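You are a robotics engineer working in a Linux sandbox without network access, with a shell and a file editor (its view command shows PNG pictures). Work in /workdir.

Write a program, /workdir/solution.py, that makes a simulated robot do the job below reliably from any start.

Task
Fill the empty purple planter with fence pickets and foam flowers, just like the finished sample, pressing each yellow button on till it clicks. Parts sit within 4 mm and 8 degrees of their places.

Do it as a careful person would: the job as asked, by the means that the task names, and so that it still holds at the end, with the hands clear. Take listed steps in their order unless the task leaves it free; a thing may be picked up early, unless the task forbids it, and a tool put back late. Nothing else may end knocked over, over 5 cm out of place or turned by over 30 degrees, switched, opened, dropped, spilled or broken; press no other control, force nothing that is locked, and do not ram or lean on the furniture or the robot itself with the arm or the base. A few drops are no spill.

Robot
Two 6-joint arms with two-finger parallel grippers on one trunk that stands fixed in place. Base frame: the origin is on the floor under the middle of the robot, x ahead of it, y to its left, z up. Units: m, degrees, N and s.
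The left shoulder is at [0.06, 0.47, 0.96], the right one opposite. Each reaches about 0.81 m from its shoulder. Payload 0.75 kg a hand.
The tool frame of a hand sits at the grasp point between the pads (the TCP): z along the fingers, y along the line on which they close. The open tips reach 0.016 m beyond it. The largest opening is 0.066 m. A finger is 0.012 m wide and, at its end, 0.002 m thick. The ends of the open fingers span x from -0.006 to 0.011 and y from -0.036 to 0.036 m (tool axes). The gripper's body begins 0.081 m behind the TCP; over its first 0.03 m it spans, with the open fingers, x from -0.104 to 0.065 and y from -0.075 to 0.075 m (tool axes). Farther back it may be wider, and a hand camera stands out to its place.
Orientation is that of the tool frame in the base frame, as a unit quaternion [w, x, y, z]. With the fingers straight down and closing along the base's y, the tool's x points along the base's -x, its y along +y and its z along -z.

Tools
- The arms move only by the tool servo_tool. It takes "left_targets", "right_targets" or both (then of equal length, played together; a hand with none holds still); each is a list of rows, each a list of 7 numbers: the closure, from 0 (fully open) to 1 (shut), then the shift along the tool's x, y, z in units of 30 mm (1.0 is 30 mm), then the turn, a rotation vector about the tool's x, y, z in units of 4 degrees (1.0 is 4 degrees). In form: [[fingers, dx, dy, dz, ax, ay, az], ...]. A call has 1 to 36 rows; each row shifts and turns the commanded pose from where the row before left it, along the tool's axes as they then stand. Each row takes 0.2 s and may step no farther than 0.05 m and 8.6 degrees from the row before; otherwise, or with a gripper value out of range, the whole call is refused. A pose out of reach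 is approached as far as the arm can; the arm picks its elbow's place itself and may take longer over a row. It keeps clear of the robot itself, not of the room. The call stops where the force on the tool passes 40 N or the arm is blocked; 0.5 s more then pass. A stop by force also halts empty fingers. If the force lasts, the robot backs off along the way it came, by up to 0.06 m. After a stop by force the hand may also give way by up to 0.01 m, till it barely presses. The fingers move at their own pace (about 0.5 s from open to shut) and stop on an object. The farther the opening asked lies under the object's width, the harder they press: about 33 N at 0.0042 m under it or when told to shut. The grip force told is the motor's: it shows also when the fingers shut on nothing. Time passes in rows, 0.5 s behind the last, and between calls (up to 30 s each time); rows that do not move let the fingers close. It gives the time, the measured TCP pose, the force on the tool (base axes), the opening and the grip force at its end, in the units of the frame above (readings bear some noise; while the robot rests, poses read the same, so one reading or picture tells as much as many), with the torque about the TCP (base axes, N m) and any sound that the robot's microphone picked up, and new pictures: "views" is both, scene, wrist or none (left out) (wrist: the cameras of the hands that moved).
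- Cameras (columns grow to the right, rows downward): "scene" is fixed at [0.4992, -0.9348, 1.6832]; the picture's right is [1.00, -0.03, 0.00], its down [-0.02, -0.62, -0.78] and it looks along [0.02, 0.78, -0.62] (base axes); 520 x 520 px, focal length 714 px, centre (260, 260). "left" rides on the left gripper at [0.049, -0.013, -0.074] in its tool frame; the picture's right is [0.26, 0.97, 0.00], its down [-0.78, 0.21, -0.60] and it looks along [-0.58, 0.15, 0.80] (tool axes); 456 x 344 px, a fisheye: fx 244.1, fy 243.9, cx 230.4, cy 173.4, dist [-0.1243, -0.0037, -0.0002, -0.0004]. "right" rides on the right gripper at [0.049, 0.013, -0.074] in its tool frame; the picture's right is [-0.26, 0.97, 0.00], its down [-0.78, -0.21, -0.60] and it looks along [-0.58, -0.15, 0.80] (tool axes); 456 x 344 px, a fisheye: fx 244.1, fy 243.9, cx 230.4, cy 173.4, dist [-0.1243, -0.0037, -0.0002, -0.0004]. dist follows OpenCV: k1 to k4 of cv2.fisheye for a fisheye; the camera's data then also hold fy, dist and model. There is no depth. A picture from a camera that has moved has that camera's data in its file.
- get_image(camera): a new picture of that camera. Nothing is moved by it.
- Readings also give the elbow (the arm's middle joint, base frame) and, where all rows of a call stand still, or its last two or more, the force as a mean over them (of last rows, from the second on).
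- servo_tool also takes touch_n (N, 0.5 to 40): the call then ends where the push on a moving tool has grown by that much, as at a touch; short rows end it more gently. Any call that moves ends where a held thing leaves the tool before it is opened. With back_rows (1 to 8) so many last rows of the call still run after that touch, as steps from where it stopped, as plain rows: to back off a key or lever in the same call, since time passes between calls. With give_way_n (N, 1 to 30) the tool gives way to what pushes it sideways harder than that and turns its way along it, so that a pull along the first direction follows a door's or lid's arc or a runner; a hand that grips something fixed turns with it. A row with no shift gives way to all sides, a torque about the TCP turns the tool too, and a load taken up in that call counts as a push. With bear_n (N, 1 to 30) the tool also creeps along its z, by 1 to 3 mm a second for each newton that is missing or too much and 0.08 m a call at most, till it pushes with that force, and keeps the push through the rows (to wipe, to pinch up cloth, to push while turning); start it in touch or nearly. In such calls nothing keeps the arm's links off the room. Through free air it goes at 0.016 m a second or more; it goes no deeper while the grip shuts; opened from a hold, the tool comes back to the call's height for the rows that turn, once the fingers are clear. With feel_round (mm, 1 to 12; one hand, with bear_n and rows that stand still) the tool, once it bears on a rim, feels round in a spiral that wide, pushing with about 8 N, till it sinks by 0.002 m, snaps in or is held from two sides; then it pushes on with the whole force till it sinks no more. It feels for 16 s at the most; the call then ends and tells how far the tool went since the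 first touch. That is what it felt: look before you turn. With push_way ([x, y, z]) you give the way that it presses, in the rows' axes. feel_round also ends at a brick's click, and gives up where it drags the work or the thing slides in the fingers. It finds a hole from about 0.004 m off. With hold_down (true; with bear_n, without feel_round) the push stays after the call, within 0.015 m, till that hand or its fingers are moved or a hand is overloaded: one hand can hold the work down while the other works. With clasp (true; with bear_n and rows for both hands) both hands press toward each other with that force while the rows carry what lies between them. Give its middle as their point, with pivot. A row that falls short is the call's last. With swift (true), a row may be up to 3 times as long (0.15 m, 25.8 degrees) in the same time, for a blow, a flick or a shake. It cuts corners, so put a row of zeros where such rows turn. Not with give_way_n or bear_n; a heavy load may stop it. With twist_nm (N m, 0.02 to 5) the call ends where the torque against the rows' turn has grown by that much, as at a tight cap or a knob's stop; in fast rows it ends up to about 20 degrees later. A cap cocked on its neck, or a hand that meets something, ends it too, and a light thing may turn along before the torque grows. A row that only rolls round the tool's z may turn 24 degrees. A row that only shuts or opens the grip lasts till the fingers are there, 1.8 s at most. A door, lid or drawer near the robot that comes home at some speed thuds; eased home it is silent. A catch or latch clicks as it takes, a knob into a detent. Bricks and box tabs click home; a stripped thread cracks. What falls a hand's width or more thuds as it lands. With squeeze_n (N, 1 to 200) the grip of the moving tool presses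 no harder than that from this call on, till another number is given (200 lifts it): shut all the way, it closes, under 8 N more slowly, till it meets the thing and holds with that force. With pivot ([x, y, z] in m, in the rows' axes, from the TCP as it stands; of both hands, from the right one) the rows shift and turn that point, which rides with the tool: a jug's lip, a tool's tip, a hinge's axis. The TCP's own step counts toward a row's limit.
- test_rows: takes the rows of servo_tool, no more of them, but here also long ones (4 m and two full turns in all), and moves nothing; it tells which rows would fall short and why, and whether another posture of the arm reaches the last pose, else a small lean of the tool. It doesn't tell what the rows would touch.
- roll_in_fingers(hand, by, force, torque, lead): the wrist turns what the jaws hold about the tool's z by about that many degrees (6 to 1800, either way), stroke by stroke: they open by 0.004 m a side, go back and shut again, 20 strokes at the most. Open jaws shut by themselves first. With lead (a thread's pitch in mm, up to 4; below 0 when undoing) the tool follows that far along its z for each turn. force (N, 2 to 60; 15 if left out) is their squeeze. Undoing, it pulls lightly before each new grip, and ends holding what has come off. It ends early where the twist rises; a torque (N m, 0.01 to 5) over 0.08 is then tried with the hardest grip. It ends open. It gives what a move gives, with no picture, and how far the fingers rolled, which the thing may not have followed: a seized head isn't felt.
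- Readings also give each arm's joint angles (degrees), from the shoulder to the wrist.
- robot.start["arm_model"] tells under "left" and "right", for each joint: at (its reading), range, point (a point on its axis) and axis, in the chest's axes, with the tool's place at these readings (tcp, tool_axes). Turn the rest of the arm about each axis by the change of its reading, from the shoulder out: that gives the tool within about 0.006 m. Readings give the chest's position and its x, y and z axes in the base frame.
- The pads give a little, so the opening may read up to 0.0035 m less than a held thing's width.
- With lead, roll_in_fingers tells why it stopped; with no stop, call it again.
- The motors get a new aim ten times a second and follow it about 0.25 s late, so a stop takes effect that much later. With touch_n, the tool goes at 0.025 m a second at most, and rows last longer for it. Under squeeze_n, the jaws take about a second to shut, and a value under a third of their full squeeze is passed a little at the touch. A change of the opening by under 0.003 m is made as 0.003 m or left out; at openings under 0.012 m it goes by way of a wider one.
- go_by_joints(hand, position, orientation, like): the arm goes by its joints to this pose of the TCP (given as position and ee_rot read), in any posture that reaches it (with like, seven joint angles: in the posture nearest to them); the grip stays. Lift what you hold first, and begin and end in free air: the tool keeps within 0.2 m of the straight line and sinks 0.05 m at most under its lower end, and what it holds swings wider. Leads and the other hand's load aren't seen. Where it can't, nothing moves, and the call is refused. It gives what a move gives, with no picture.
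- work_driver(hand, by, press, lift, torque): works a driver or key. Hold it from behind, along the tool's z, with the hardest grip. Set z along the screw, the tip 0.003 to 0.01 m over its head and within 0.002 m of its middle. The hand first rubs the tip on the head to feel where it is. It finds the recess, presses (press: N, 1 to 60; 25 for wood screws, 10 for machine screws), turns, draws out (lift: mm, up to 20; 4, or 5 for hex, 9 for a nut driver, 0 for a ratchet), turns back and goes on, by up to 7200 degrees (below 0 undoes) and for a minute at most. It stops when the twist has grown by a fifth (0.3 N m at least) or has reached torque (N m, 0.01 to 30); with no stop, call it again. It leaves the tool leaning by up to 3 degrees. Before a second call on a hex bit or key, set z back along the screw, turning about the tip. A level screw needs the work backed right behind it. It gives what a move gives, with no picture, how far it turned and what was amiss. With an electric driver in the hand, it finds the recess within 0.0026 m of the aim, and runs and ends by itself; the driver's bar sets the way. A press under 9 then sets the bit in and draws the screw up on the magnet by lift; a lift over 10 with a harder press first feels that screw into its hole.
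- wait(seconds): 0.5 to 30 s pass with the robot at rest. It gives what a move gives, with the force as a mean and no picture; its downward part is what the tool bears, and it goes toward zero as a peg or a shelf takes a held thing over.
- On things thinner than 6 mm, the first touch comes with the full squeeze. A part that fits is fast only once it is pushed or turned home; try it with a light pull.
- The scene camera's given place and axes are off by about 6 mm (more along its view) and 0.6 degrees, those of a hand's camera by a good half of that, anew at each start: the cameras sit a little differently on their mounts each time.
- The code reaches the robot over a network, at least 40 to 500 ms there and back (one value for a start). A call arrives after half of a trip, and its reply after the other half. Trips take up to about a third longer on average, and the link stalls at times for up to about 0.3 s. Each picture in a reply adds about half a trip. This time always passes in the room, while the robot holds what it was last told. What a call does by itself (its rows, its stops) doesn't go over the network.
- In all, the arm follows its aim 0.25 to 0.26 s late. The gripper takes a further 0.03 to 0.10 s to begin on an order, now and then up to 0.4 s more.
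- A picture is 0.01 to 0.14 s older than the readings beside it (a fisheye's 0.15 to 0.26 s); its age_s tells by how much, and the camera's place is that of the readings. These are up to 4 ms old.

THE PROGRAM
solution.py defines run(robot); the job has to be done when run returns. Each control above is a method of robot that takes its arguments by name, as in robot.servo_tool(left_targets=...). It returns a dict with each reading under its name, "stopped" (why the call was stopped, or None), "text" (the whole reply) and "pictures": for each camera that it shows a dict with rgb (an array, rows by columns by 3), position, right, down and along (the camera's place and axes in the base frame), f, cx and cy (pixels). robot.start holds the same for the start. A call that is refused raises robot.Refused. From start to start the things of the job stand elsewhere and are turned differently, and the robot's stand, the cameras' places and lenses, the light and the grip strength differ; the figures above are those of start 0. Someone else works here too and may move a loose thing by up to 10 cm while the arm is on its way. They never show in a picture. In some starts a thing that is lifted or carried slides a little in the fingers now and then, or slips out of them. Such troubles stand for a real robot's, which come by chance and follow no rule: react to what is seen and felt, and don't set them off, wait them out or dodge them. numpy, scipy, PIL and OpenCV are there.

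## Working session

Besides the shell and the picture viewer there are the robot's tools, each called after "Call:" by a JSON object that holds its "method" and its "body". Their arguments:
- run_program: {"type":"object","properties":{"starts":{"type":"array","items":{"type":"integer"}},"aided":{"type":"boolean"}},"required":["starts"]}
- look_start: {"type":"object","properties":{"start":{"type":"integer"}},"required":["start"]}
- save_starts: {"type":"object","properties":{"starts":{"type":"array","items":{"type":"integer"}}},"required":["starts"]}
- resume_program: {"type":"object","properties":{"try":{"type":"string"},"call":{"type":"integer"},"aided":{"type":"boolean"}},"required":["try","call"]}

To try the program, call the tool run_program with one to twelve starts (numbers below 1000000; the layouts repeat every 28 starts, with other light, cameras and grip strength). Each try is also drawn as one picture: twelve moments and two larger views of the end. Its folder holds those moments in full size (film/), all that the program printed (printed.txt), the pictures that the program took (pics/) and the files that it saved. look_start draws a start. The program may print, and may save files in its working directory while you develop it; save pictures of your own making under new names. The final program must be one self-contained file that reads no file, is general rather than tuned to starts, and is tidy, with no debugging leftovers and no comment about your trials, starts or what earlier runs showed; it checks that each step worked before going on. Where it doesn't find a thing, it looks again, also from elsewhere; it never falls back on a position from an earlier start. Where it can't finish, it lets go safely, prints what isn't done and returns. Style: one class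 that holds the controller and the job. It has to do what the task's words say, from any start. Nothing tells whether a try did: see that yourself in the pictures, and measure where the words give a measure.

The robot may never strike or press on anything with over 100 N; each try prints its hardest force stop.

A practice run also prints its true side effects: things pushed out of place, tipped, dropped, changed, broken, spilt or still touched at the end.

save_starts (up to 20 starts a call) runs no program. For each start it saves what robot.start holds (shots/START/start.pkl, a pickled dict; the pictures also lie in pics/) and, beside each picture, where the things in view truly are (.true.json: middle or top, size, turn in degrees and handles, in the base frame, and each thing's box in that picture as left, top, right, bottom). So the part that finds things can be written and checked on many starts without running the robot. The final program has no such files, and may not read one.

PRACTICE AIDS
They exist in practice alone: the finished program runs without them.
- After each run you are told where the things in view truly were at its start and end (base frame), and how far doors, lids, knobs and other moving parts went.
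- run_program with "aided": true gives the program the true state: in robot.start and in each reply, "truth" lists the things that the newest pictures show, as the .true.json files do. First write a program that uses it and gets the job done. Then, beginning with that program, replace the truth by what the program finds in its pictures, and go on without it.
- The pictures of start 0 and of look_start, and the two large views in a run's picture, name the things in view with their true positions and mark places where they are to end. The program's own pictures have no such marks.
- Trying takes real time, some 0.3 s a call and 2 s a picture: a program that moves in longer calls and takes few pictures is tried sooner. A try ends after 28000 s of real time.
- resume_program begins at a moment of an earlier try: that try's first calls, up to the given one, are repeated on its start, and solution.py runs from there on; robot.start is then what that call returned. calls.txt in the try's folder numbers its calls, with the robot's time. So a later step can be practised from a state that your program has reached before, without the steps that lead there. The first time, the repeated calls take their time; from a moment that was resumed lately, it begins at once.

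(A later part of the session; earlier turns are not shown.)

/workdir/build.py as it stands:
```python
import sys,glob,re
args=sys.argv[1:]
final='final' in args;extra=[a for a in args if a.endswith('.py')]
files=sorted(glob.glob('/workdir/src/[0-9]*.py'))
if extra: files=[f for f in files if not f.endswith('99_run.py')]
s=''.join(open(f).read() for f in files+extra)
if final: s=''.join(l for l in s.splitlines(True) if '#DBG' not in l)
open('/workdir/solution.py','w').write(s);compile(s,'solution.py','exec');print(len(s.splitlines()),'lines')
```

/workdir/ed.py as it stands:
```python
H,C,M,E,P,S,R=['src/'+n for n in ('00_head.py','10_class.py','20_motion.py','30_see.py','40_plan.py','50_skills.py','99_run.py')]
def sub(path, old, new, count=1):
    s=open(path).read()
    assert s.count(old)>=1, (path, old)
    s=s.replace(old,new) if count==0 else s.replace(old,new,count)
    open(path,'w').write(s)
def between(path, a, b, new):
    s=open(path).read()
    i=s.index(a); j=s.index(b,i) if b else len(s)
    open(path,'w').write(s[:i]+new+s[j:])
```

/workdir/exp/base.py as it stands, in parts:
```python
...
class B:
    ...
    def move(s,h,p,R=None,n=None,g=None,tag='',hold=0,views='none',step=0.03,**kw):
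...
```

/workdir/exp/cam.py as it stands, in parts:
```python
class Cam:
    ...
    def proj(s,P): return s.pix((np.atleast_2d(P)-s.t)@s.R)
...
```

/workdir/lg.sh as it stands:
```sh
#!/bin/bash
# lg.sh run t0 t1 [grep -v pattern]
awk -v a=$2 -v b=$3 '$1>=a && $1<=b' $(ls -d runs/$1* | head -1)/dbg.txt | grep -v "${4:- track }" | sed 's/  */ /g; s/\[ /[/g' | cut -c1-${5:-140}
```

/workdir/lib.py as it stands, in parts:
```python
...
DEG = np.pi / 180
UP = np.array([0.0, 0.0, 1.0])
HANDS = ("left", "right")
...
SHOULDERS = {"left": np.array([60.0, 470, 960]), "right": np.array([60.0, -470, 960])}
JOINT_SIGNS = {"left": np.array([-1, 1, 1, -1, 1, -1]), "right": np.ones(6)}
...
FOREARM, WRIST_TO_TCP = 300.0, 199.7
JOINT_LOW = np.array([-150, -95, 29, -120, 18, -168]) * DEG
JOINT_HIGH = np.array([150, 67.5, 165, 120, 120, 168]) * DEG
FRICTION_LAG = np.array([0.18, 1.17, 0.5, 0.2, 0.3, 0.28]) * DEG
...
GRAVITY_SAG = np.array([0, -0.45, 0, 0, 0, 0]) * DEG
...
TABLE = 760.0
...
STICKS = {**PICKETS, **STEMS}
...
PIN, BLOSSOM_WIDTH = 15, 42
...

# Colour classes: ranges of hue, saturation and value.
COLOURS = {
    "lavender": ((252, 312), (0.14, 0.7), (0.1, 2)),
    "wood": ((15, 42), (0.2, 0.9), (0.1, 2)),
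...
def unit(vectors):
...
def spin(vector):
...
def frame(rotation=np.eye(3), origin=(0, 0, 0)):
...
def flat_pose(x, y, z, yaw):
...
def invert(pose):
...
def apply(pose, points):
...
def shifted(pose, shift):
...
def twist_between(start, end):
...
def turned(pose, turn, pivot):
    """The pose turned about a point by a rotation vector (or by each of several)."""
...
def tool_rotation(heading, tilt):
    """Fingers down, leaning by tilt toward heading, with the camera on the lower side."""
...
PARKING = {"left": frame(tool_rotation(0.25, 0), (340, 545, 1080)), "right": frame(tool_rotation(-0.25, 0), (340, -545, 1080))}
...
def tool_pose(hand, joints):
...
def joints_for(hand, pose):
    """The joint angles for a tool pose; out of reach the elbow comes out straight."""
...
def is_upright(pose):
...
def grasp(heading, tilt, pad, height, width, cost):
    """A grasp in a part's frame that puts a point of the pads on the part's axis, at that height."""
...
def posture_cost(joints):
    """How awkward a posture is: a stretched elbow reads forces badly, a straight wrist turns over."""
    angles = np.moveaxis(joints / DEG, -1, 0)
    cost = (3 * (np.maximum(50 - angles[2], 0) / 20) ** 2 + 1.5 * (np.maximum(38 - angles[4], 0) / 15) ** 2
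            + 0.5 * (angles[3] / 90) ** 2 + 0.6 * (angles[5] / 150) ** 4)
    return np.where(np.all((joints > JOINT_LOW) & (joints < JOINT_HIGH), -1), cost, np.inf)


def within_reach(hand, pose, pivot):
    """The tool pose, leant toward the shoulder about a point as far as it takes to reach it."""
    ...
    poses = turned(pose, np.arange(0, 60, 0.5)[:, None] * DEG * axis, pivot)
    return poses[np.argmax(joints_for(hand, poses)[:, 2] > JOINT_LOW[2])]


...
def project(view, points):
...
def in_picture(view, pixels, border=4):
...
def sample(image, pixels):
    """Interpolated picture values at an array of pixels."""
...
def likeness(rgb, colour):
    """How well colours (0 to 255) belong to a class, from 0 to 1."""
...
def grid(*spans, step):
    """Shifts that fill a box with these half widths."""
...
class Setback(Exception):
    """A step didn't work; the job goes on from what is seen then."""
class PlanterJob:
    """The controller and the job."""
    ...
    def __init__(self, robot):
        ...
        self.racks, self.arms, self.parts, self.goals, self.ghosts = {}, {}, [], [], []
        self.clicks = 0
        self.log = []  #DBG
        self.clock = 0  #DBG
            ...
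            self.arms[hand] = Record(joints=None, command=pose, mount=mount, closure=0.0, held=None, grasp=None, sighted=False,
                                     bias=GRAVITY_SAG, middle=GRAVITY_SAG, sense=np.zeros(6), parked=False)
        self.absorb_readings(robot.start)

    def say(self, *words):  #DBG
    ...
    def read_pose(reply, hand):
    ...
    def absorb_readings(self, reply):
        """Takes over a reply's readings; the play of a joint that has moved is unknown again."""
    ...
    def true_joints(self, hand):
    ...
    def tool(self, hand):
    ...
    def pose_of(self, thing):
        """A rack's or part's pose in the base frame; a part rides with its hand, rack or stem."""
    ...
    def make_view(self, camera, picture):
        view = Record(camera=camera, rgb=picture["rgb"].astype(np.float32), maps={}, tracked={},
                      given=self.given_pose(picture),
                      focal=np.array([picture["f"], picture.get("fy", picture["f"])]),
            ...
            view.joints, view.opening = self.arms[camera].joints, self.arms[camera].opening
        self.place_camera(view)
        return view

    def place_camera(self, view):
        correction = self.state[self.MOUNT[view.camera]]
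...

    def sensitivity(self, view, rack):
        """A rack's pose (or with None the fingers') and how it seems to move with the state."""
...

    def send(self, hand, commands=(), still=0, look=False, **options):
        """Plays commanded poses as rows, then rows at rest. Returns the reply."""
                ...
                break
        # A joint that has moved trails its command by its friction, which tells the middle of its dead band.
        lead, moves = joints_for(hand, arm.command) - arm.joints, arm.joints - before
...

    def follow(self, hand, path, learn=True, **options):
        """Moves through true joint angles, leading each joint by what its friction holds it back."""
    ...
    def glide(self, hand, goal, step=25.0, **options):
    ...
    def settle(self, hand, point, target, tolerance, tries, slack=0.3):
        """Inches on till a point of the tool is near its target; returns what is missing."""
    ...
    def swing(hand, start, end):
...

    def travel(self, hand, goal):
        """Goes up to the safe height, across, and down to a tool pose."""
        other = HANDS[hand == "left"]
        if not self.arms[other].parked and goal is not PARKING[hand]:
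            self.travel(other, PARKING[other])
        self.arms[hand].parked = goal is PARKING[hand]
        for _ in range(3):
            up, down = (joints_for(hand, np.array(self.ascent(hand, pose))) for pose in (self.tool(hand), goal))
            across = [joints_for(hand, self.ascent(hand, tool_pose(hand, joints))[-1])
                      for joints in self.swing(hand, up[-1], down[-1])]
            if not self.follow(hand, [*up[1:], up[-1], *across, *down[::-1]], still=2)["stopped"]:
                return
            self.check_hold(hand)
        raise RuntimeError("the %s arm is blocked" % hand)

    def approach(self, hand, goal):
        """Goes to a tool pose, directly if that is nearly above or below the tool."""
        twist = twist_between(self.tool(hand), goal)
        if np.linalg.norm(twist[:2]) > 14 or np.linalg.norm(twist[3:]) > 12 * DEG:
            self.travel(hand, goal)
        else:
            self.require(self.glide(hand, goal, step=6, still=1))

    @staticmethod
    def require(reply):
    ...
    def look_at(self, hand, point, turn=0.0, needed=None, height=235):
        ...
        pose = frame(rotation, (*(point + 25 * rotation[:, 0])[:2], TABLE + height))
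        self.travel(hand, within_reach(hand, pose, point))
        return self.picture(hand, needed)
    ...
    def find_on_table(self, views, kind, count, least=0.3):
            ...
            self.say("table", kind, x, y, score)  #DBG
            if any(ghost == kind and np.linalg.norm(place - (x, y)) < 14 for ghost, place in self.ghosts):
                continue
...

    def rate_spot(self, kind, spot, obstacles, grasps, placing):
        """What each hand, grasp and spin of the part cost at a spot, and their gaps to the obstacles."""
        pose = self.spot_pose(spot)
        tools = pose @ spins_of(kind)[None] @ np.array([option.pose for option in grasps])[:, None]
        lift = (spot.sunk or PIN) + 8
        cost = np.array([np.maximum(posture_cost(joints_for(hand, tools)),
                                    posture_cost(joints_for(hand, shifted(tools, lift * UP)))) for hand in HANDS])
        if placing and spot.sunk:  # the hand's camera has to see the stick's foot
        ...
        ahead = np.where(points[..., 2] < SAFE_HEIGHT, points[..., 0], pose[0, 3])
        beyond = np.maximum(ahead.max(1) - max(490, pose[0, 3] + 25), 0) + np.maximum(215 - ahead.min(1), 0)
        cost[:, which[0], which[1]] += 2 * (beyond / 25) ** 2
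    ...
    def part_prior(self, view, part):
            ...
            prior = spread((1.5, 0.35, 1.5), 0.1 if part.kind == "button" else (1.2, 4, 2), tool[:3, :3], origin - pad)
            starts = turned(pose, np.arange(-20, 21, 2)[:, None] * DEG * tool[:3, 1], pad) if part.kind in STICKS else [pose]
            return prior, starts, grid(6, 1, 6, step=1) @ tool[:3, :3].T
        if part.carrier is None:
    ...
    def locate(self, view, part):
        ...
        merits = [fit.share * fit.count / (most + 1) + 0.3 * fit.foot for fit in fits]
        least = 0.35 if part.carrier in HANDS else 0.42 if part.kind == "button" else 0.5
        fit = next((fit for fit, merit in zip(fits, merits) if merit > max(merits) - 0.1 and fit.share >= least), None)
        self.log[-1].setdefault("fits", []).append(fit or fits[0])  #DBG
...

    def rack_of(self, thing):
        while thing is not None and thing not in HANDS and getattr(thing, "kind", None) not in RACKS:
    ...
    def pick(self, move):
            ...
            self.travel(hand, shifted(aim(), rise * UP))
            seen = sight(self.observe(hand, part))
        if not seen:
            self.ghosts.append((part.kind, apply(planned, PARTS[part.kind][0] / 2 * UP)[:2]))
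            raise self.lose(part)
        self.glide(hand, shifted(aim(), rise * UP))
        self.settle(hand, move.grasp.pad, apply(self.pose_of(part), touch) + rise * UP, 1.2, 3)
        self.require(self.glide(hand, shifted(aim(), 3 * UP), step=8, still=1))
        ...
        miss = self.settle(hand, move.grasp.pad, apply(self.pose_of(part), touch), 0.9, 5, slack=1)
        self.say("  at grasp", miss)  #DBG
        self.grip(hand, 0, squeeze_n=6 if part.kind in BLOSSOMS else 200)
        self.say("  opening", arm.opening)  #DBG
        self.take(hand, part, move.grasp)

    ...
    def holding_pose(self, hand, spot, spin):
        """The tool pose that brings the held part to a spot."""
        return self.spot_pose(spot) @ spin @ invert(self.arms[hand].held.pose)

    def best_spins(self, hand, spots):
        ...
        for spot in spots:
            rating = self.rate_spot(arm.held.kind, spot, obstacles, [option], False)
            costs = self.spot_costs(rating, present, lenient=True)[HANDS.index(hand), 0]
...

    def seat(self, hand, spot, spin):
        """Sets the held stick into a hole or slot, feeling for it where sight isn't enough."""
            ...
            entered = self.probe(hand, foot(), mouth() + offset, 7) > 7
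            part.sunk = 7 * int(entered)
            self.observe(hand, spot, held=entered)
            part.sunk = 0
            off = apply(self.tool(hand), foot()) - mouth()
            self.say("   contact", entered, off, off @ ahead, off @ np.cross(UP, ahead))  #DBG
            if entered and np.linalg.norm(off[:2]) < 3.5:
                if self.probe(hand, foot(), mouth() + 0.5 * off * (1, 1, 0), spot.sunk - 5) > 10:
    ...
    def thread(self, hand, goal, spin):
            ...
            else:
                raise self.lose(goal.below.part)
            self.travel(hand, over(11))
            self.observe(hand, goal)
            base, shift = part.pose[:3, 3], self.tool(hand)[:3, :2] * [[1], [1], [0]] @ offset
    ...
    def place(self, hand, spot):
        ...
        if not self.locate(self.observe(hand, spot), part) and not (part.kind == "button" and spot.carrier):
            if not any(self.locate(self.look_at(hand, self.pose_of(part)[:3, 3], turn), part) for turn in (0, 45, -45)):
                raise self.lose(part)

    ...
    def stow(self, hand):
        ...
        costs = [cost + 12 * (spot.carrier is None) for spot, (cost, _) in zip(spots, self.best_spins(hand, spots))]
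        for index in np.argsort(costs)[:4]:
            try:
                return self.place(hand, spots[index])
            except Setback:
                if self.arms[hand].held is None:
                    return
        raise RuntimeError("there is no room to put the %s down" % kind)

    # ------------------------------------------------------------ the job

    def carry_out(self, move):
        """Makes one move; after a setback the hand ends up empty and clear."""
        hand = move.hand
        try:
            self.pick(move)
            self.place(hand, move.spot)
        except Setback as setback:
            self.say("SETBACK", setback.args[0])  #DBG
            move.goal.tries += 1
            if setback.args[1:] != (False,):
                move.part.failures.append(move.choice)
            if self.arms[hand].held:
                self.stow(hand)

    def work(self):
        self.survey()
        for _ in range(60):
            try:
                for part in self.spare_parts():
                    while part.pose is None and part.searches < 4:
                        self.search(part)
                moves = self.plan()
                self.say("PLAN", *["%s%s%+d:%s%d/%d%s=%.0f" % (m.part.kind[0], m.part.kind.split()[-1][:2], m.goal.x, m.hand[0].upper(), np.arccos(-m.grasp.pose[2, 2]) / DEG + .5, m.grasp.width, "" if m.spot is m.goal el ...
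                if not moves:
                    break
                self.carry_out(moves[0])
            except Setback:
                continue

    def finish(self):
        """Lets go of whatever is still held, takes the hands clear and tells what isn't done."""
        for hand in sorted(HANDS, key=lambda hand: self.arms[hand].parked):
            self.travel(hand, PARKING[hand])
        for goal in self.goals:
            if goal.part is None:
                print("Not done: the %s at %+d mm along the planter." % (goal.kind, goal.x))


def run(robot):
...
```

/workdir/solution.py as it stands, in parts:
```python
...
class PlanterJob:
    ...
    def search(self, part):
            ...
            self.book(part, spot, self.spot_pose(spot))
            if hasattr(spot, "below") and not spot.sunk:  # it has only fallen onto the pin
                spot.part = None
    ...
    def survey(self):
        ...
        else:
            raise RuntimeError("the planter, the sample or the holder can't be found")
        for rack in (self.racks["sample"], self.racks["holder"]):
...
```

```bash
cd /workdir && cat > an20.py <<'E'
from dev import *
res={c:[] for c in('scene','left','right')}
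for i in list(range(28))+list(range(100,120)):
    s,T=util.load(i)
    for c in T:
        p=s['pictures'][c]
        for t in T[c]:
            if t['name']!='doll planter': continue
            pose=flat_pose(t['centre'][0]*1e3,t['centre'][1]*1e3,796,t['yaw']*DEG)
            px=util.proj(p,apply(pose,grid(70,14,0,step=7))/1e3)
            ok=(px>8).all(1)&(px<np.array(p['rgb'].shape[1::-1])-8).all(1)
            rgb=sample(p['rgb'].astype(np.float32),px[ok]) if ok.sum()>20 else None
            if rgb is None: continue
            hsv=cv2.cvtColor(rgb[None]/255,cv2.COLOR_RGB2HSV)[0]
            g=(hsv[:,0]>225)&(hsv[:,0]<340)&(hsv[:,2]>.3)
            if g.sum()>20: res[c].append((i,*np.median(hsv[g],0),*np.median(rgb[g],0)))
for c,r in res.items():
    r=np.array(r);print(c,len(r));print(' hue',np.sort(r[:,1]).astype(int));print(' sat',np.percentile(r[:,2],[0,10,50,90,100]),'val',np.percentile(r[:,3],[0,10,50,90,100]),'r/g',np.percentile(r[:,4]/r[:,5],[0,10,50,90,100]),'b/g',np.percentile(r[:,6]/r[:,5],[0,10,50,90,100]))
    print(' worst',r[np.argsort(r[:,1])[[0,1,2,-3,-2,-1]],0])
E
python3 an20.py
```

```text
scene 46
 hue [263 267 267 268 268 270 272 274 276 276 276 277 279 280 281 282 282 283 284 284 284 284 284 285 285 285 286 287 290 290 291 292 293 293 296 296 298 298 298 299 300 301 303 305 307 316]
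 sat [0.17 0.19 0.28 0.32 0.34] val [0.56 0.61 0.7  0.82 0.95] r/g [1.1  1.19 1.28 1.35 1.43] b/g [1.15 1.24 1.37 1.46 1.52]
 worst [109.   0.  23.  26.  10. 112.]
left 48
 hue [263 267 268 272 273 278 278 278 279 279 279 280 281 281 281 281 282 283 283 283 284 284 284 284 285 286 286 287 287 289 289 290 291 292 293 296 298 298 298 299 301 302 303 307 309 311 313 319]
 sat [0.24 0.26 0.29 0.33 0.34] val [0.58 0.74 0.84 0.95 1.  ] r/g [1.19 1.24 1.3  1.38 1.52] b/g [1.26 1.34 1.38 1.45 1.55]
 worst [ 23.  17. 115.  21.  13. 107.]
right 33
 hue [259 261 266 267 269 273 273 274 275 276 276 277 278 279 279 279 280 280 282 283 288 289 290 292 293 298 299 300 303 304 306 306 307]
 sat [0.15 0.2  0.25 0.28 0.31] val [0.69 0.74 0.82 0.92 0.99] r/g [1.12 1.14 1.21 1.29 1.33] b/g [1.17 1.24 1.32 1.37 1.44]
 worst [22. 12. 23. 21. 18.  9.]
```

```bash
cd /workdir && cp -r src src_ctx6a && python3 - <<'E'
from ed import *
# limits
sub(H,'''JOINT_LOW = np.array([-150, -95, 29, -120, 18, -168]) * DEG
JOINT_HIGH = np.array([150, 67.5, 165, 120, 120, 168]) * DEG''',
'''JOINT_LOW = np.array([-150, -95, 25, -120, 18, -166]) * DEG
JOINT_HIGH = np.array([150, 66.5, 165, 120, 120, 166]) * DEG
JOINT_ENDS = np.array([[-173, -102, 17, -173, -103, -173], [173, 69.3, 176, 173, 125, 173]]) * DEG''')
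sub(H,'"lavender": ((252, 312),','"lavender": ((246, 326),')
sub(H,'''    cost = (3 * (np.maximum(50 - angles[2], 0) / 20) ** 2 + 1.5 * (np.maximum(38 - angles[4], 0) / 15) ** 2
            + 0.5 * (angles[3] / 90) ** 2 + 0.6 * (angles[5] / 150) ** 4)''',
'''    cost = (4 * (np.maximum(50 - angles[2], 0) / 18) ** 2 + 3 * (np.maximum(angles[1] - 59, 0) / 7) ** 2
            + 1.5 * (np.maximum(38 - angles[4], 0) / 15) ** 2 + 0.5 * (angles[3] / 90) ** 2 + 0.6 * (angles[5] / 150) ** 4)''')
sub(H,'''    return poses[np.argmax(joints_for(hand, poses)[:, 2] > JOINT_LOW[2])]''',
'''    joints = joints_for(hand, poses)
    return poses[np.argmax((joints[:, 2] > JOINT_LOW[2]) & (joints[:, 1] < JOINT_HIGH[1]))]''')
# class
sub(C,'''sense=np.zeros(6), parked=False)''','''sense=np.zeros(6), parked=False, adrift=False)''')
sub(C,'''        self.clicks = 0
''','''        self.gains, self.clicks = {camera: np.ones(3, np.float32) for camera in self.MOUNT}, 0
''')
sub(C,'''rgb=picture["rgb"].astype(np.float32), maps''','''rgb=picture["rgb"] * self.gains[camera], maps''')
sub(C,'''    def sensitivity(self''','''    def balance(self, view):
        """Takes the colour cast out of a camera's pictures, judging by the planter's top."""
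        pixels = project(view, apply(self.pose_of(self.racks["planter"]), grid(80, 28, 0, step=4)))
        colours = sample(view.rgb, pixels)
        colours = colours[in_picture(view, pixels) & (likeness(colours, "lavender") > 0.5) & (colours.max(1) < 250)]
        if len(colours) > 60:
            change = np.median(colours[:, 0] / colours[:, 2] / PLANTER_WARMTH) ** np.float32([-0.4, 0, 0.4])
            view.gains = self.gains[view.camera] = view.gains * change
            view.rgb, view.maps = view.rgb * change, {}

    def sensitivity(self''')
sub(C,'maps={}, tracked={},\n                      given','maps={}, tracked={},\n                      gains=self.gains[camera], given')
sub(H,'''# Colour classes''','''PLANTER_WARMTH = 0.935  # red over blue on its top in neutral light

# Colour classes''')
sub(E,'''        self.place_camera(view)
        for name, rack in sorted(''','''        self.place_camera(view)
        if "planter" in self.racks:
            self.balance(view)
        for name, rack in sorted(''')
# motion
between(M,'    def send(','        # A joint that has moved trails','''    def send(self, hand, commands=(), still=0, **options):
        """Plays commanded poses as rows, then rows at rest. Returns the reply."""
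        arm, rows, before = self.arms[hand], [], self.arms[hand].joints
        for pose in commands:
            pose = tool_pose(hand, np.clip(joints_for(hand, pose), *JOINT_ENDS))
            step = twist_between(np.eye(4), invert(arm.command) @ pose)
            count = int(max(np.linalg.norm(step[:3]) / 48, np.linalg.norm(step[3:]) / (8.3 * DEG))) + 1
            for share in np.arange(count) / count:
                shift = spin(step[3:] * share).T @ step[:3] / count
                rows.append([arm.closure, *shift / 30, *step[3:] / count / (4 * DEG)])
            arm.command = pose
        rows = np.array(rows + [[arm.closure] + [0] * 6] * still, float).tolist()
        for first in range(0, len(rows), 36):
            reply = self.robot.servo_tool(**{hand + "_targets": rows[first:first + 36]}, views="none", **options)
            self.absorb_readings(reply)
            self.clicks += "snap" in reply["text"] or "click" in reply["text"]
            self.log.append(dict(reply, hand=hand, command=arm.command, sense=arm.sense.copy(), options=options, state=self.state.copy()))  #DBG
            notes = [line for line in reply["text"].split("\\n") if not line.startswith(("left_", "right_", "chest", "t:", "stops so", "left joints", "right joints"))]  #DBG
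            if notes:  #DBG
                self.say("   >>", *notes)  #DBG
            if "commanded pose is now the measured" in reply["text"]:
                arm.command, arm.sense, arm.adrift = self.read_pose(reply, hand), np.zeros(6), False
            elif reply["stopped"] or "out of reach" in reply["text"]:  # where the command has ended isn't told
                arm.command, arm.sense, arm.adrift = tool_pose(hand, arm.joints + arm.bias), np.zeros(6), True
                reply = dict(reply, stopped=reply["stopped"] or "out of reach")
            if reply["stopped"]:
                if arm.held and "left the tool" in reply["stopped"]:
                    raise self.lose(arm.held)
                break
''')
sub(M,'''    def follow(self''','''    def anchor(self, hand):
        """Makes the commanded pose a known one again; the hand has to be in free air."""
        arm = self.arms[hand]
        pose = tool_pose(hand, arm.joints + arm.bias)
        try:
            reply = self.robot.go_by_joints(hand=hand, position=(pose[:3, 3] / 1000).tolist(),
                                            orientation=np.roll(Rotation.from_matrix(pose[:3, :3]).as_quat(), 1).tolist(),
                                            like=np.insert(arm.joints * JOINT_SIGNS[hand] / DEG, 2, 0).tolist())
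        except self.robot.Refused as refusal:
            self.say("NOTE anchor refused", refusal)  #DBG
            return
        self.say("NOTE anchored", reply["text"][:0], twist_between(pose, self.read_pose(reply, hand)) * np.r_[1, 1, 1, [1 / DEG] * 3])  #DBG
        self.absorb_readings(reply)
        arm.command, arm.adrift = pose, bool(reply["stopped"])
        arm.bias, arm.middle, arm.sense = GRAVITY_SAG, GRAVITY_SAG, np.zeros(6)

    def follow(self''')
between(M,'    def travel(','    def approach','''    def travel(self, hand, goal):
        """Goes up to the safe height, across, and down to a tool pose."""
        arm, other = self.arms[hand], HANDS[hand == "left"]
        if not self.arms[other].parked and goal is not PARKING[hand]:
            self.travel(other, PARKING[other])
        arm.parked = False
        for _ in range(3):
            if arm.adrift:
                self.follow(hand, joints_for(hand, np.array(self.ascent(hand, self.tool(hand)))), learn=False, still=2)
                self.anchor(hand)
            up, down = (joints_for(hand, np.array(self.ascent(hand, pose))) for pose in (self.tool(hand), goal))
            across = [joints_for(hand, self.ascent(hand, tool_pose(hand, joints))[-1])
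                      for joints in self.swing(hand, up[-1], down[-1])]
            if not self.follow(hand, [*up[1:], up[-1], *across, *down[::-1]], still=2)["stopped"]:
                arm.adrift |= abs(self.true_joints(hand) - down[0]).max() > 3.5 * DEG
                if not arm.adrift:
                    arm.parked = goal is PARKING[hand]
                    return
                self.say("NOTE adrift", (self.true_joints(hand) - down[0]) / DEG)  #DBG
            self.check_hold(hand)
        raise Setback("the %s arm doesn't get there" % hand)

''')
E
cat > exp/anchor_run.py <<'E'


def run(robot):
    job = PlanterJob(robot)
    def tell(w):
        a = job.arms["left"]
        print(w, np.round(a.command[:3, 3]), np.round((joints_for("left", a.command) - a.joints) / DEG, 2), a.adrift)
    A = frame(tool_rotation(-0.9, 0.3), (380, 100, 1000))
    job.travel("left", A); tell("A")
    job.travel("left", PARKING["left"]); tell("P")
    job.travel("left", frame(tool_rotation(-0.9, 0.0), (230, 150, 960))); tell("near")
    r = job.glide("left", frame(tool_rotation(-0.9, 0.0), (215, 150, 830)), still=2); tell("low")
    job.send("left", [frame(tool_rotation(-0.9, 0.0), (130, 150, 815)), frame(tool_rotation(-0.9, 0.0), (130, 150, 900))], still=2); tell("body mid")
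    print(job.tool("left")[:3, 3])
    job.travel("left", A); tell("A")
    job.travel("left", PARKING["left"]); tell("P")
    job.travel("left", A); tell("A")
    job.send("left", [frame(tool_rotation(-0.9, 0.0), (500, -150, 1000))], still=2); tell("far")
    job.travel("left", PARKING["left"]); tell("P")
    job.travel("left", A); tell("A")
    print(open("dbg.txt").read())
E
python3 build.py exp/anchor_run.py
```

```text
1908 lines
```

Call:
{"method": "run_program", "body": {"starts": [8], "aided": true}}

```text
start 8: the program ran to its end; ended at 48 s after 14 calls; force stops 0; side effects: none; picture: runs/025_start8/film.png
truly, at the start (base frame, m): doll planter middle [0.453, 0.09, 0.778], turned -96.0 degrees; short fence picket middle [0.488, -0.153, 0.816], turned -90.0 degrees; tall fence picket middle [0.487, -0.198, 0.828], turned -90.0 degrees; tall fence picket middle [0.487, -0.063, 0.828], turned -90.0 degrees; short fence picket middle [0.488, -0.108, 0.816], turned -90.0 degrees; medium flower stem middle [0.449, -0.131, 0.81], turned -90.0 degrees; foam blossom middle [0.383, -0.064, 0.764], turned 137.0 degrees; tall flower stem middle [0.449, -0.186, 0.823], turned -90.0 degrees; foam blossom middle [0.287, 0.085, 0.764], turned -50.0 degrees; short flower stem middle [0.449, -0.076, 0.799], turned -90.0 degrees; foam blossom middle [0.289, 0.239, 0.764], turned 29.0 degrees; flower button middle [0.289, 0.01, 0.766], turned -51.0 degrees; flower button middle [0.284, -0.132, 0.766], turned -155.0 degrees; flower button middle [0.294, -0.035, 0.766], turned 147.0 degrees; stick holder middle [0.471, -0.131, 0.771], turned -90.0 degrees; sample planter middle [0.405, 0.299, 0.829], turned -76.0 degrees
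truly, at the end (base frame, m): doll planter middle [0.453, 0.09, 0.778], turned -96.0 degrees; short fence picket middle [0.488, -0.153, 0.816], turned -90.0 degrees; tall fence picket middle [0.487, -0.198, 0.828], turned -90.0 degrees; tall fence picket middle [0.487, -0.063, 0.828], turned -90.0 degrees; short fence picket middle [0.488, -0.108, 0.816], turned -90.0 degrees; medium flower stem middle [0.449, -0.131, 0.81], turned -90.0 degrees; foam blossom middle [0.383, -0.064, 0.764], turned 137.0 degrees; tall flower stem middle [0.449, -0.186, 0.823], turned -90.0 degrees; foam blossom middle [0.287, 0.085, 0.764], turned -50.0 degrees; short flower stem middle [0.449, -0.076, 0.799], turned -90.0 degrees; foam blossom middle [0.289, 0.239, 0.764], turned 29.0 degrees; flower button middle [0.289, 0.01, 0.766], turned -51.0 degrees; flower button middle [0.284, -0.132, 0.766], turned -155.0 degrees; flower button middle [0.294, -0.035, 0.766], turned 147.0 degrees; sample planter middle [0.405, 0.299, 0.829], turned -76.0 degrees; glue dish middle [0.57, 0.105, 0.771], turned -90.0 degrees
truly, parts that move: right desk drawer slides from 0 (shut) to 320 (open) mm: 0 at the start, 0 to 0 on the way, 0 at the end
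A [ 379.  102. 1011.] [ 0.05 -1.39  0.1   0.18 -0.22  0.01] False
P [ 334.  545. 1086.] [-0.69 -1.34  0.44  1.03  0.08 -0.9 ] False
near [228. 150. 953.] [-0.4   0.76  0.41  0.01 -0.06 -0.39] False
low [215. 148. 844.] [-0.29 -0.34 -0.1   0.18  0.05 -0.22] True
body mid [215. 148. 843.] [-0.29 -0.34 -0.1   0.18  0.05 -0.22] True
[215.66422287 149.63679132 840.73110848]
A [383.  98. 997.] [ 0.06 -0.05 -0.95  0.07 -0.41  0.19] False
P [ 334.  545. 1088.] [ 0.82 -1.82  0.42 -0.01  0.14  0.47] False
A [ 382.   97. 1000.] [-0.07 -0.11 -0.78 -0.01 -0.39  0.06] False
far [387.   9. 915.] [-0.11  2.24 -6.2   0.01  2.86 -0.05] False
P [ 336.  546. 1089.] [ 0.52 -1.47 -0.13  0.09 -0.16  0.26] False
A [ 383.   96. 1001.] [ 0.04 -0.   -0.82 -0.01 -0.55  0.26] False
19    >> left hand out of reach, approached as far as the arm can: row 6 (row 6: the arm would meet the robot's body; short by 0.01 m and 0.0 degrees)
20    >> left hand out of reach, approached as far as the arm can: row 1 (row 1: the arm would meet the robot's body; short by 0.046 m and 0.0 degrees)
22 NOTE anchored  [ 0.68  1.24 -2.43  0.45  0.06  0.27]
```

```bash
cd /workdir && ./lg.sh 021_start8 457 459 ' track \|locate' 100 | head -4; grep -h " table " runs/021_start{4,12,21}/dbg.txt | awk '$1>100' | head; python3 - <<'E'
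from ed import *
# planner margin
sub(P,'''    def rate_spot(self, kind, spot, obstacles, grasps, placing):
        """What each hand, grasp and spin of the part cost at a spot, and their gaps to the obstacles."""''',
'''    def rate_spot(self, kind, spot, obstacles, grasps, placing, spare_reach=7):
        """What each hand, grasp and spin of the part cost at a spot, and their gaps to the obstacles."""''')
sub(P,'''        lift = (spot.sunk or PIN) + 8
        cost = np.array([np.maximum(posture_cost(joints_for(hand, tools)),
                                    posture_cost(joints_for(hand, shifted(tools, lift * UP)))) for hand in HANDS])''',
'''        cost = []
        for hand in HANDS:
            outward = spare_reach * unit((pose[:3, 3] - SHOULDERS[hand]) * (1, 1, 0))
            cost.append(np.maximum(*[posture_cost(joints_for(hand, shifted(tools, outward + lift * UP)))
                                     for lift in (0, (spot.sunk or PIN) + 8)]))
        cost = np.array(cost)''')
sub(P,'''        beyond = np.maximum(ahead.max(1) - max(490, pose[0, 3] + 25), 0) + np.maximum(215 - ahead.min(1), 0)''',
'''        beyond = np.maximum(ahead.max(1) - max(490, pose[0, 3] + 25), 0) + 2 * np.maximum(215 - ahead.min(1), 0)''')
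sub(S,'''        """The tool pose that brings the held part to a spot."""
        return self.spot_pose(spot) @ spin @ invert(self.arms[hand].held.pose)''',
'''        """The tool pose that brings the held part to a spot, if need be with a slight lean."""
        pose = self.spot_pose(spot) @ spin
        return within_reach(hand, pose @ invert(self.arms[hand].held.pose), pose[:3, 3])''')
sub(S,'obstacles, [option], False)','obstacles, [option], False, spare_reach=-9)')
# wider pivot search
sub(S,'''            starts = turned(pose, np.arange(-20, 21, 2)[:, None] * DEG * tool[:3, 1], pad) if part.kind in STICKS else [pose]
''','''            swings = np.r_[-60:-20:4, -20:20:2, 20:61:4] if part.kind in STICKS else np.zeros(1)
            starts = turned(pose, swings[:, None] * DEG * tool[:3, 1], pad)
''')
sub(S,'''        least = 0.35 if part.carrier in HANDS else 0.42 if part.kind == "button" else 0.5
''','''        least = 0.35 if part.carrier in HANDS else 0.42 if part.kind == "button" else 0.5 if is_upright(expected) else 0.58
''')
sub(S,'''    def rack_of(self''','''    def is_there(self, hand, part):
        """Whether a part is where it is believed to be, as seen from up to three sides."""
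        return any(self.locate(self.look_at(hand, self.pose_of(part)[:3, 3], turn, self.rack_of(part)), part)
                   for turn in (0, 45, -45))

    def rack_of(self''')
sub(S,'''            seen = sight(self.observe(hand, part))
        if not seen:
''','''            closer = sight(self.observe(hand, part))
            seen = seen if closer is None else closer
        if not seen and not part.sunk:  # in a rack the fingers will tell
''')
sub(S,'''        self.glide(hand, shifted(aim(), rise * UP))
        self.settle(hand, move.grasp.pad, apply''','''        self.require(self.glide(hand, within_reach(hand, shifted(aim(), rise * UP), aim()[:3, 3] + rise * UP)))
        self.settle(hand, move.grasp.pad, apply''')
sub(S,'''        self.say("  at grasp", miss)  #DBG
''','''        self.say("  at grasp", miss)  #DBG
        if np.linalg.norm(miss) > 3.5:
            raise Setback("the fingers don't get to the %s" % part.kind)
''')
sub(S,'''            part.sunk = 7 * int(entered)
            self.observe(hand, spot, held=entered)
            part.sunk = 0
''','''            view = self.observe(hand, spot, held=False)
            entered = entered and self.holds_still(hand, view, 7)
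''')
sub(S,'if entered and np.linalg.norm(off[:2]) < 3.5:','if entered and np.linalg.norm(off[:2]) < 7:')
sub(S,'''    def seat(self''','''    def holds_still(self, hand, view, sunk):
        """Whether the held stick, with its foot in a hole, has neither slid nor swung between the pads."""
        arm, part = self.arms[hand], self.arms[hand].held
        before, part.sunk = part.pose, sunk
        self.check_hold(hand, view)
        change, part.sunk = invert(before) @ part.pose, 0
        pad = apply(invert(before), arm.grasp.pad)
        self.say("   still", (apply(change, pad) - pad)[2], np.arccos(min(change[2, 2], 1)) / DEG)  #DBG
        if (apply(change, pad) - pad)[2] > 3 or change[2, 2] < np.cos(12 * DEG):
            return False
        part.pose = before
        return True

    def seat(self''')
sub(S,'''            else:
                raise self.lose(goal.below.part)
            self.travel(hand, over(11))''','''            else:
                if not self.is_there(hand, goal.below.part):
                    raise self.lose(goal.below.part)
            self.travel(hand, over(11))''')
sub(S,'''            if not any(self.locate(self.look_at(hand, self.pose_of(part)[:3, 3], turn), part) for turn in (0, 45, -45)):
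''','''            if not self.is_there(hand, part):
''')
between(S,'''        for index in np.argsort(costs)[:4]:''',None,'''        for index in np.argsort(costs)[:4]:
            try:
                return self.place(hand, spots[index])
            except Setback:
                if self.arms[hand].held is None:
                    return
        self.set_free(hand)

    def set_free(self, hand):
        """Lowers whatever a hand holds onto a free patch of the table and lets go of it there."""
        arm = self.arms[hand]
        patches = self.free_patches(70) or self.free_patches(35) or [np.array([300.0, 0])]
        point = np.r_[min(patches, key=lambda patch: np.linalg.norm(patch - SHOULDERS[hand][:2])), TABLE + 4]
        pose = frame(tool_rotation(np.arctan2(*(point - SHOULDERS[hand])[1::-1]), 35 * DEG))
        self.travel(hand, shifted(pose, point - self.lowest_point(hand, pose)))
        self.grip(hand, arm.grasp.opening)
        self.lose(arm.held)
''')
sub(E,'''        self.travel(hand, within_reach(hand, pose, point))''','''        self.travel(hand, self.ascent(hand, within_reach(hand, pose, point))[-1])''')
sub(E,'''            if any(ghost == kind and''','''            outside = 0 if self.area is None else -cv2.pointPolygonTest(self.area, (x, y), True)
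            if score < least + np.clip(outside - 20, 0, 55) / 110:  # the clutter beyond may look alike
                continue
            if any(ghost == kind and''')
sub(C,'''        self.gains, self.clicks = {camera: np.ones(3, np.float32) for camera in self.MOUNT}, 0
''','''        self.gains = {camera: np.ones(3, np.float32) for camera in self.MOUNT}
        self.area, self.clicks = None, 0
''')
E
python3 t3.py b 0 3 6 8 14 15 20 27
```

```text
458 table short picket 332.0 -20.0 0.9941363
458 table short picket 670.0 -62.0 0.72258675
458 table short picket 582.0 -134.0 0.7173361
458 search short picket 382,-20,762:72 670,-112,762:8 532,-134,762:26 486,153,772:-10 470,19,772:-11
761 table orange blossom 358.0 86.0 0.9732368
761 table orange blossom 564.0 508.0 0.5066799
761 table orange blossom 698.0 358.0 0.37656888
958 table button 362.0 -56.0 0.99697524
958 table button 352.0 166.0 0.38548717
958 table button 354.0 -108.0 0.31997716
0 13 261 e38 s62 spi+67:L48/4>p-67=44(e50,91 s57) tst+0:R48/8=23(e98,38 s62) tpi+22:R31/20>h-67=33(e91,54 s48) spi-67:R18/20>h-22=46(e71,53 s49) mst-55:L36/4=16(e42,102 s57)
3 13 218 e46 s61 mst-55:R48/8=20(e102,46 s61) spi-67:R42/20>p+67=29(e99,49 s55) tpi+22:R42/20>p+67=29(e116,49 s55)
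6 13 238 e44 s63 tst+0:L56/8=25(e46,61 s63) tpi+22:L42/20=17(e44,111 s59) spi-67:R42/20>h-67=32(e71,50 s55) tpi-22:R42/20>h-67=33(e94,50 s55) spi+67:R42/20>h-67=36(e84,50 s55)
8 13 219 e45 s61 mst-55:R48/8=19(e95,45 s61) spi-67:R48/20>p+67=29(e96,51 s56) tpi-22:R31/4>p+67=25(e73,54 s47) tpi+22:R31/4>p+67=27(e94,54 s47) spi+67:R0/20>h-22=28(e69,49 s50)
14 13 325 e40 s60 tpi-22:R31/4>h-67=54(e78,40 s55) tst+0:R10/4>h+0=27(e73,60 s41) spi+67:R56/20>T=59(e95,75 s49) spi-67:R36/20>h-67=49(e72,52 s52)
15 13 236 e44 s56 spi-67:R0/20>h-67=45(e73,56 s47) tpi-22:R0/20>h-67=28(e84,54 s45) spi+67:R0/20>h-67=27(e80,56 s47) mst-55:R36/4=15(e107,44 s54)
20 13 190 e46 s56 spi+67:R18/4>p-67=26(e75,47 s51) tpi+22:R31/20>p-67=24(e76,51 s49)
27 13 208 e50 s56 spi-67:R10/4>p+67=41(e85,50 s49) tpi-22:R18/20>p+67=26(e107,53 s46)
```

```bash
cd /workdir && sed -i 's/placing, spare_reach=7)/placing, spare_reach=3)/' src/40_plan.py && python3 t3.py b | cut -c1-230 | awk '{if ($3>215 || $4<"e39") print; else printf "%s:%s ", $1,$3}'
```

```text
0 13 227 e38 s62 spi-67:L42/4=27(e42,89 s59) tst+0:R48/8=20(e98,38 s62) tpi-22:R31/20>h-67=30(e91,54 s48) spi+67:R25/20>h-67=37(e78,48 s53) mst-55:L36/4=15(e42,102 s57)
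1:148 2 13 219 e43 s62 tpi-22:R10/20>h-67=26(e94,63 s40) bbu+0:L25/17=34(e43,98 s62)
3:215 4:173 5:205 6 13 231 e39 s63 mst-55:L36/4=16(e39,86 s58) tst+0:L56/8=24(e46,61 s63) tpi+22:L42/20=16(e44,111 s59) spi-67:R42/20>h-67=31(e71,50 s55) tpi-22:R36/20>h-67=32(e91,42 s56) spi+67:R42/20>h-67=34(e84,50 s55)
7 13 225 e47 s61 mst-55:R56/8=20(e92,49 s61) spi-67:R48/20>p+67=31(e102,48 s57) tpi-22:R31/4>p+67=27(e79,47 s51) tpi+22:R31/4>p+67=28(e97,47 s51)
8:204 9:184 10:190 11:194 12:202 13:169 14 13 281 e36 s63 tpi+22:L48/20=22(e40,89 s63) spi+67:R25/20>h-67=57(e63,36 s59) tpi-22:R31/4>h-67=39(e78,40 s55) tst+0:R18/4>h-55=26(e83,57 s43) spi-67:R25/20>h-67=40(e75,36 s59) mst-55:L48/8=18(e47,64 s61) bbu+0:L42/17=15(e52,99
15 13 234 e44 s60 spi-67:R0/20>h-67=45(e73,56 s47) tpi-22:R0/20>h-67=29(e84,54 s45) spi+67:R0/20>h-67=27(e80,56 s47) mst-55:R36/4=14(e107,44 s54)
16:192 17:186 18:176 19:168 20:187 21:194 22:208 23:171 24:205 25:189 26 13 187 e38 s60 spi-67:R18/4>p+67=41(e91,51 s49) tpi-22:R42/20=18(e105,38 s60)
27:192 
```

```bash
cd /workdir && python3 - <<'E'
from ed import *
open(R,'w').write('''
    # ------------------------------------------------------------ the job

    def carry_out(self, move):
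        """Makes one move, and notes a setback against its goal and its grasp."""
        try:
            self.pick(move)
            self.place(move.hand, move.spot)
        except Setback as setback:
            self.say("SETBACK", setback.args[0])  #DBG
            move.goal.tries += 1
            if setback.args[1:] != (False,):
                move.part.failures.append(move.choice)

    def review(self):
        """Looks the planter over; whether all that was put into it is still there."""
        planter = self.racks["planter"]
        middle = self.pose_of(planter)[:3, 3]
        hand = HANDS[int(middle[1] < 0)]
        views = [self.look_at(hand, middle, turn, planter) for turn in (30, -30)]
        for goal in self.goals:
            if goal.part and (goal.kind in PICKETS or goal.kind in BLOSSOMS):
                if not any([self.locate(view, goal.part) for view in views]) and not self.is_there(hand, goal.part):
                    if goal.kind in PICKETS:
                        self.lose(goal.part)
                        return False
                    print("The %s can't be seen in its place." % goal.kind)
                self.say("REVIEW", goal.kind, goal.x, apply(invert(self.spot_pose(goal)) @ self.pose_of(goal.part), PARTS[goal.kind][0] / 2 * UP) - PARTS[goal.kind][0] / 2 * UP)  #DBG
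        return True

    def work(self):
        self.survey()
        for _ in range(70):
            try:
                for hand in HANDS:
                    if self.arms[hand].held:
                        self.stow(hand)
                for part in self.spare_parts():
                    while part.pose is None and part.searches < 4:
                        self.search(part)
                moves = self.plan()
                self.say("PLAN", *["%s%s%+d:%s%d/%d%s=%.0f" % (m.part.kind[0], m.part.kind.split()[-1][:2], m.goal.x, m.hand[0].upper(), np.arccos(-m.grasp.pose[2, 2]) / DEG + .5, m.grasp.width, "" if m.spot is m.goal else ">" + (m.spot.carrier.name[0] + "%+d" % m.spot.x if m.spot.carrier else "T"), m.cost) for m in moves])  #DBG
                if moves:
                    self.carry_out(moves[0])
                elif self.review():
                    return
            except Setback as setback:
                print("Setback: %s." % setback.args[0])

    def finish(self):
        """Lets go of whatever is still held, takes the hands clear and tells what isn't done."""
        for hand in sorted(HANDS, key=lambda hand: self.arms[hand].parked):
            try:
                if self.arms[hand].held:
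                    self.set_free(hand)
                self.travel(hand, PARKING[hand])
            except (Setback, self.robot.Refused) as trouble:
                print("The %s hand may not be clear: %s." % (hand, trouble.args[0]))
        if not self.goals:
            print("Not done: nothing was put into the planter.")
        for goal in self.goals:
            if goal.part is None:
                print("Not done: the %s at %+d mm along the planter." % (goal.kind, goal.x))


def run(robot):
    job = PlanterJob(robot)
    try:
        job.work()
    except Exception as trouble:
        traceback.print_exc()  #DBG
        print("The job was broken off: %s." % trouble)
    job.finish()
    job.say("cpu", time.process_time())  #DBG
    pickle.dump(job.log, open("log.pkl", "wb"))  #DBG
    pickle.dump(dict(robot.start), open("start.pkl", "wb"))  #DBG
''')
sub(E,'raise RuntimeError("the planter, the sample','raise Setback("the planter, the sample')
sub(E,'''            if hasattr(spot, "below") and not spot.sunk:  # it has only fallen onto the pin''','''            if part.kind == "button" and spot.carrier is not None:  # it has only fallen onto the pin''')
E
python3 build.py; grep -n "RuntimeError" solution.py
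```

```text
2003 lines
```

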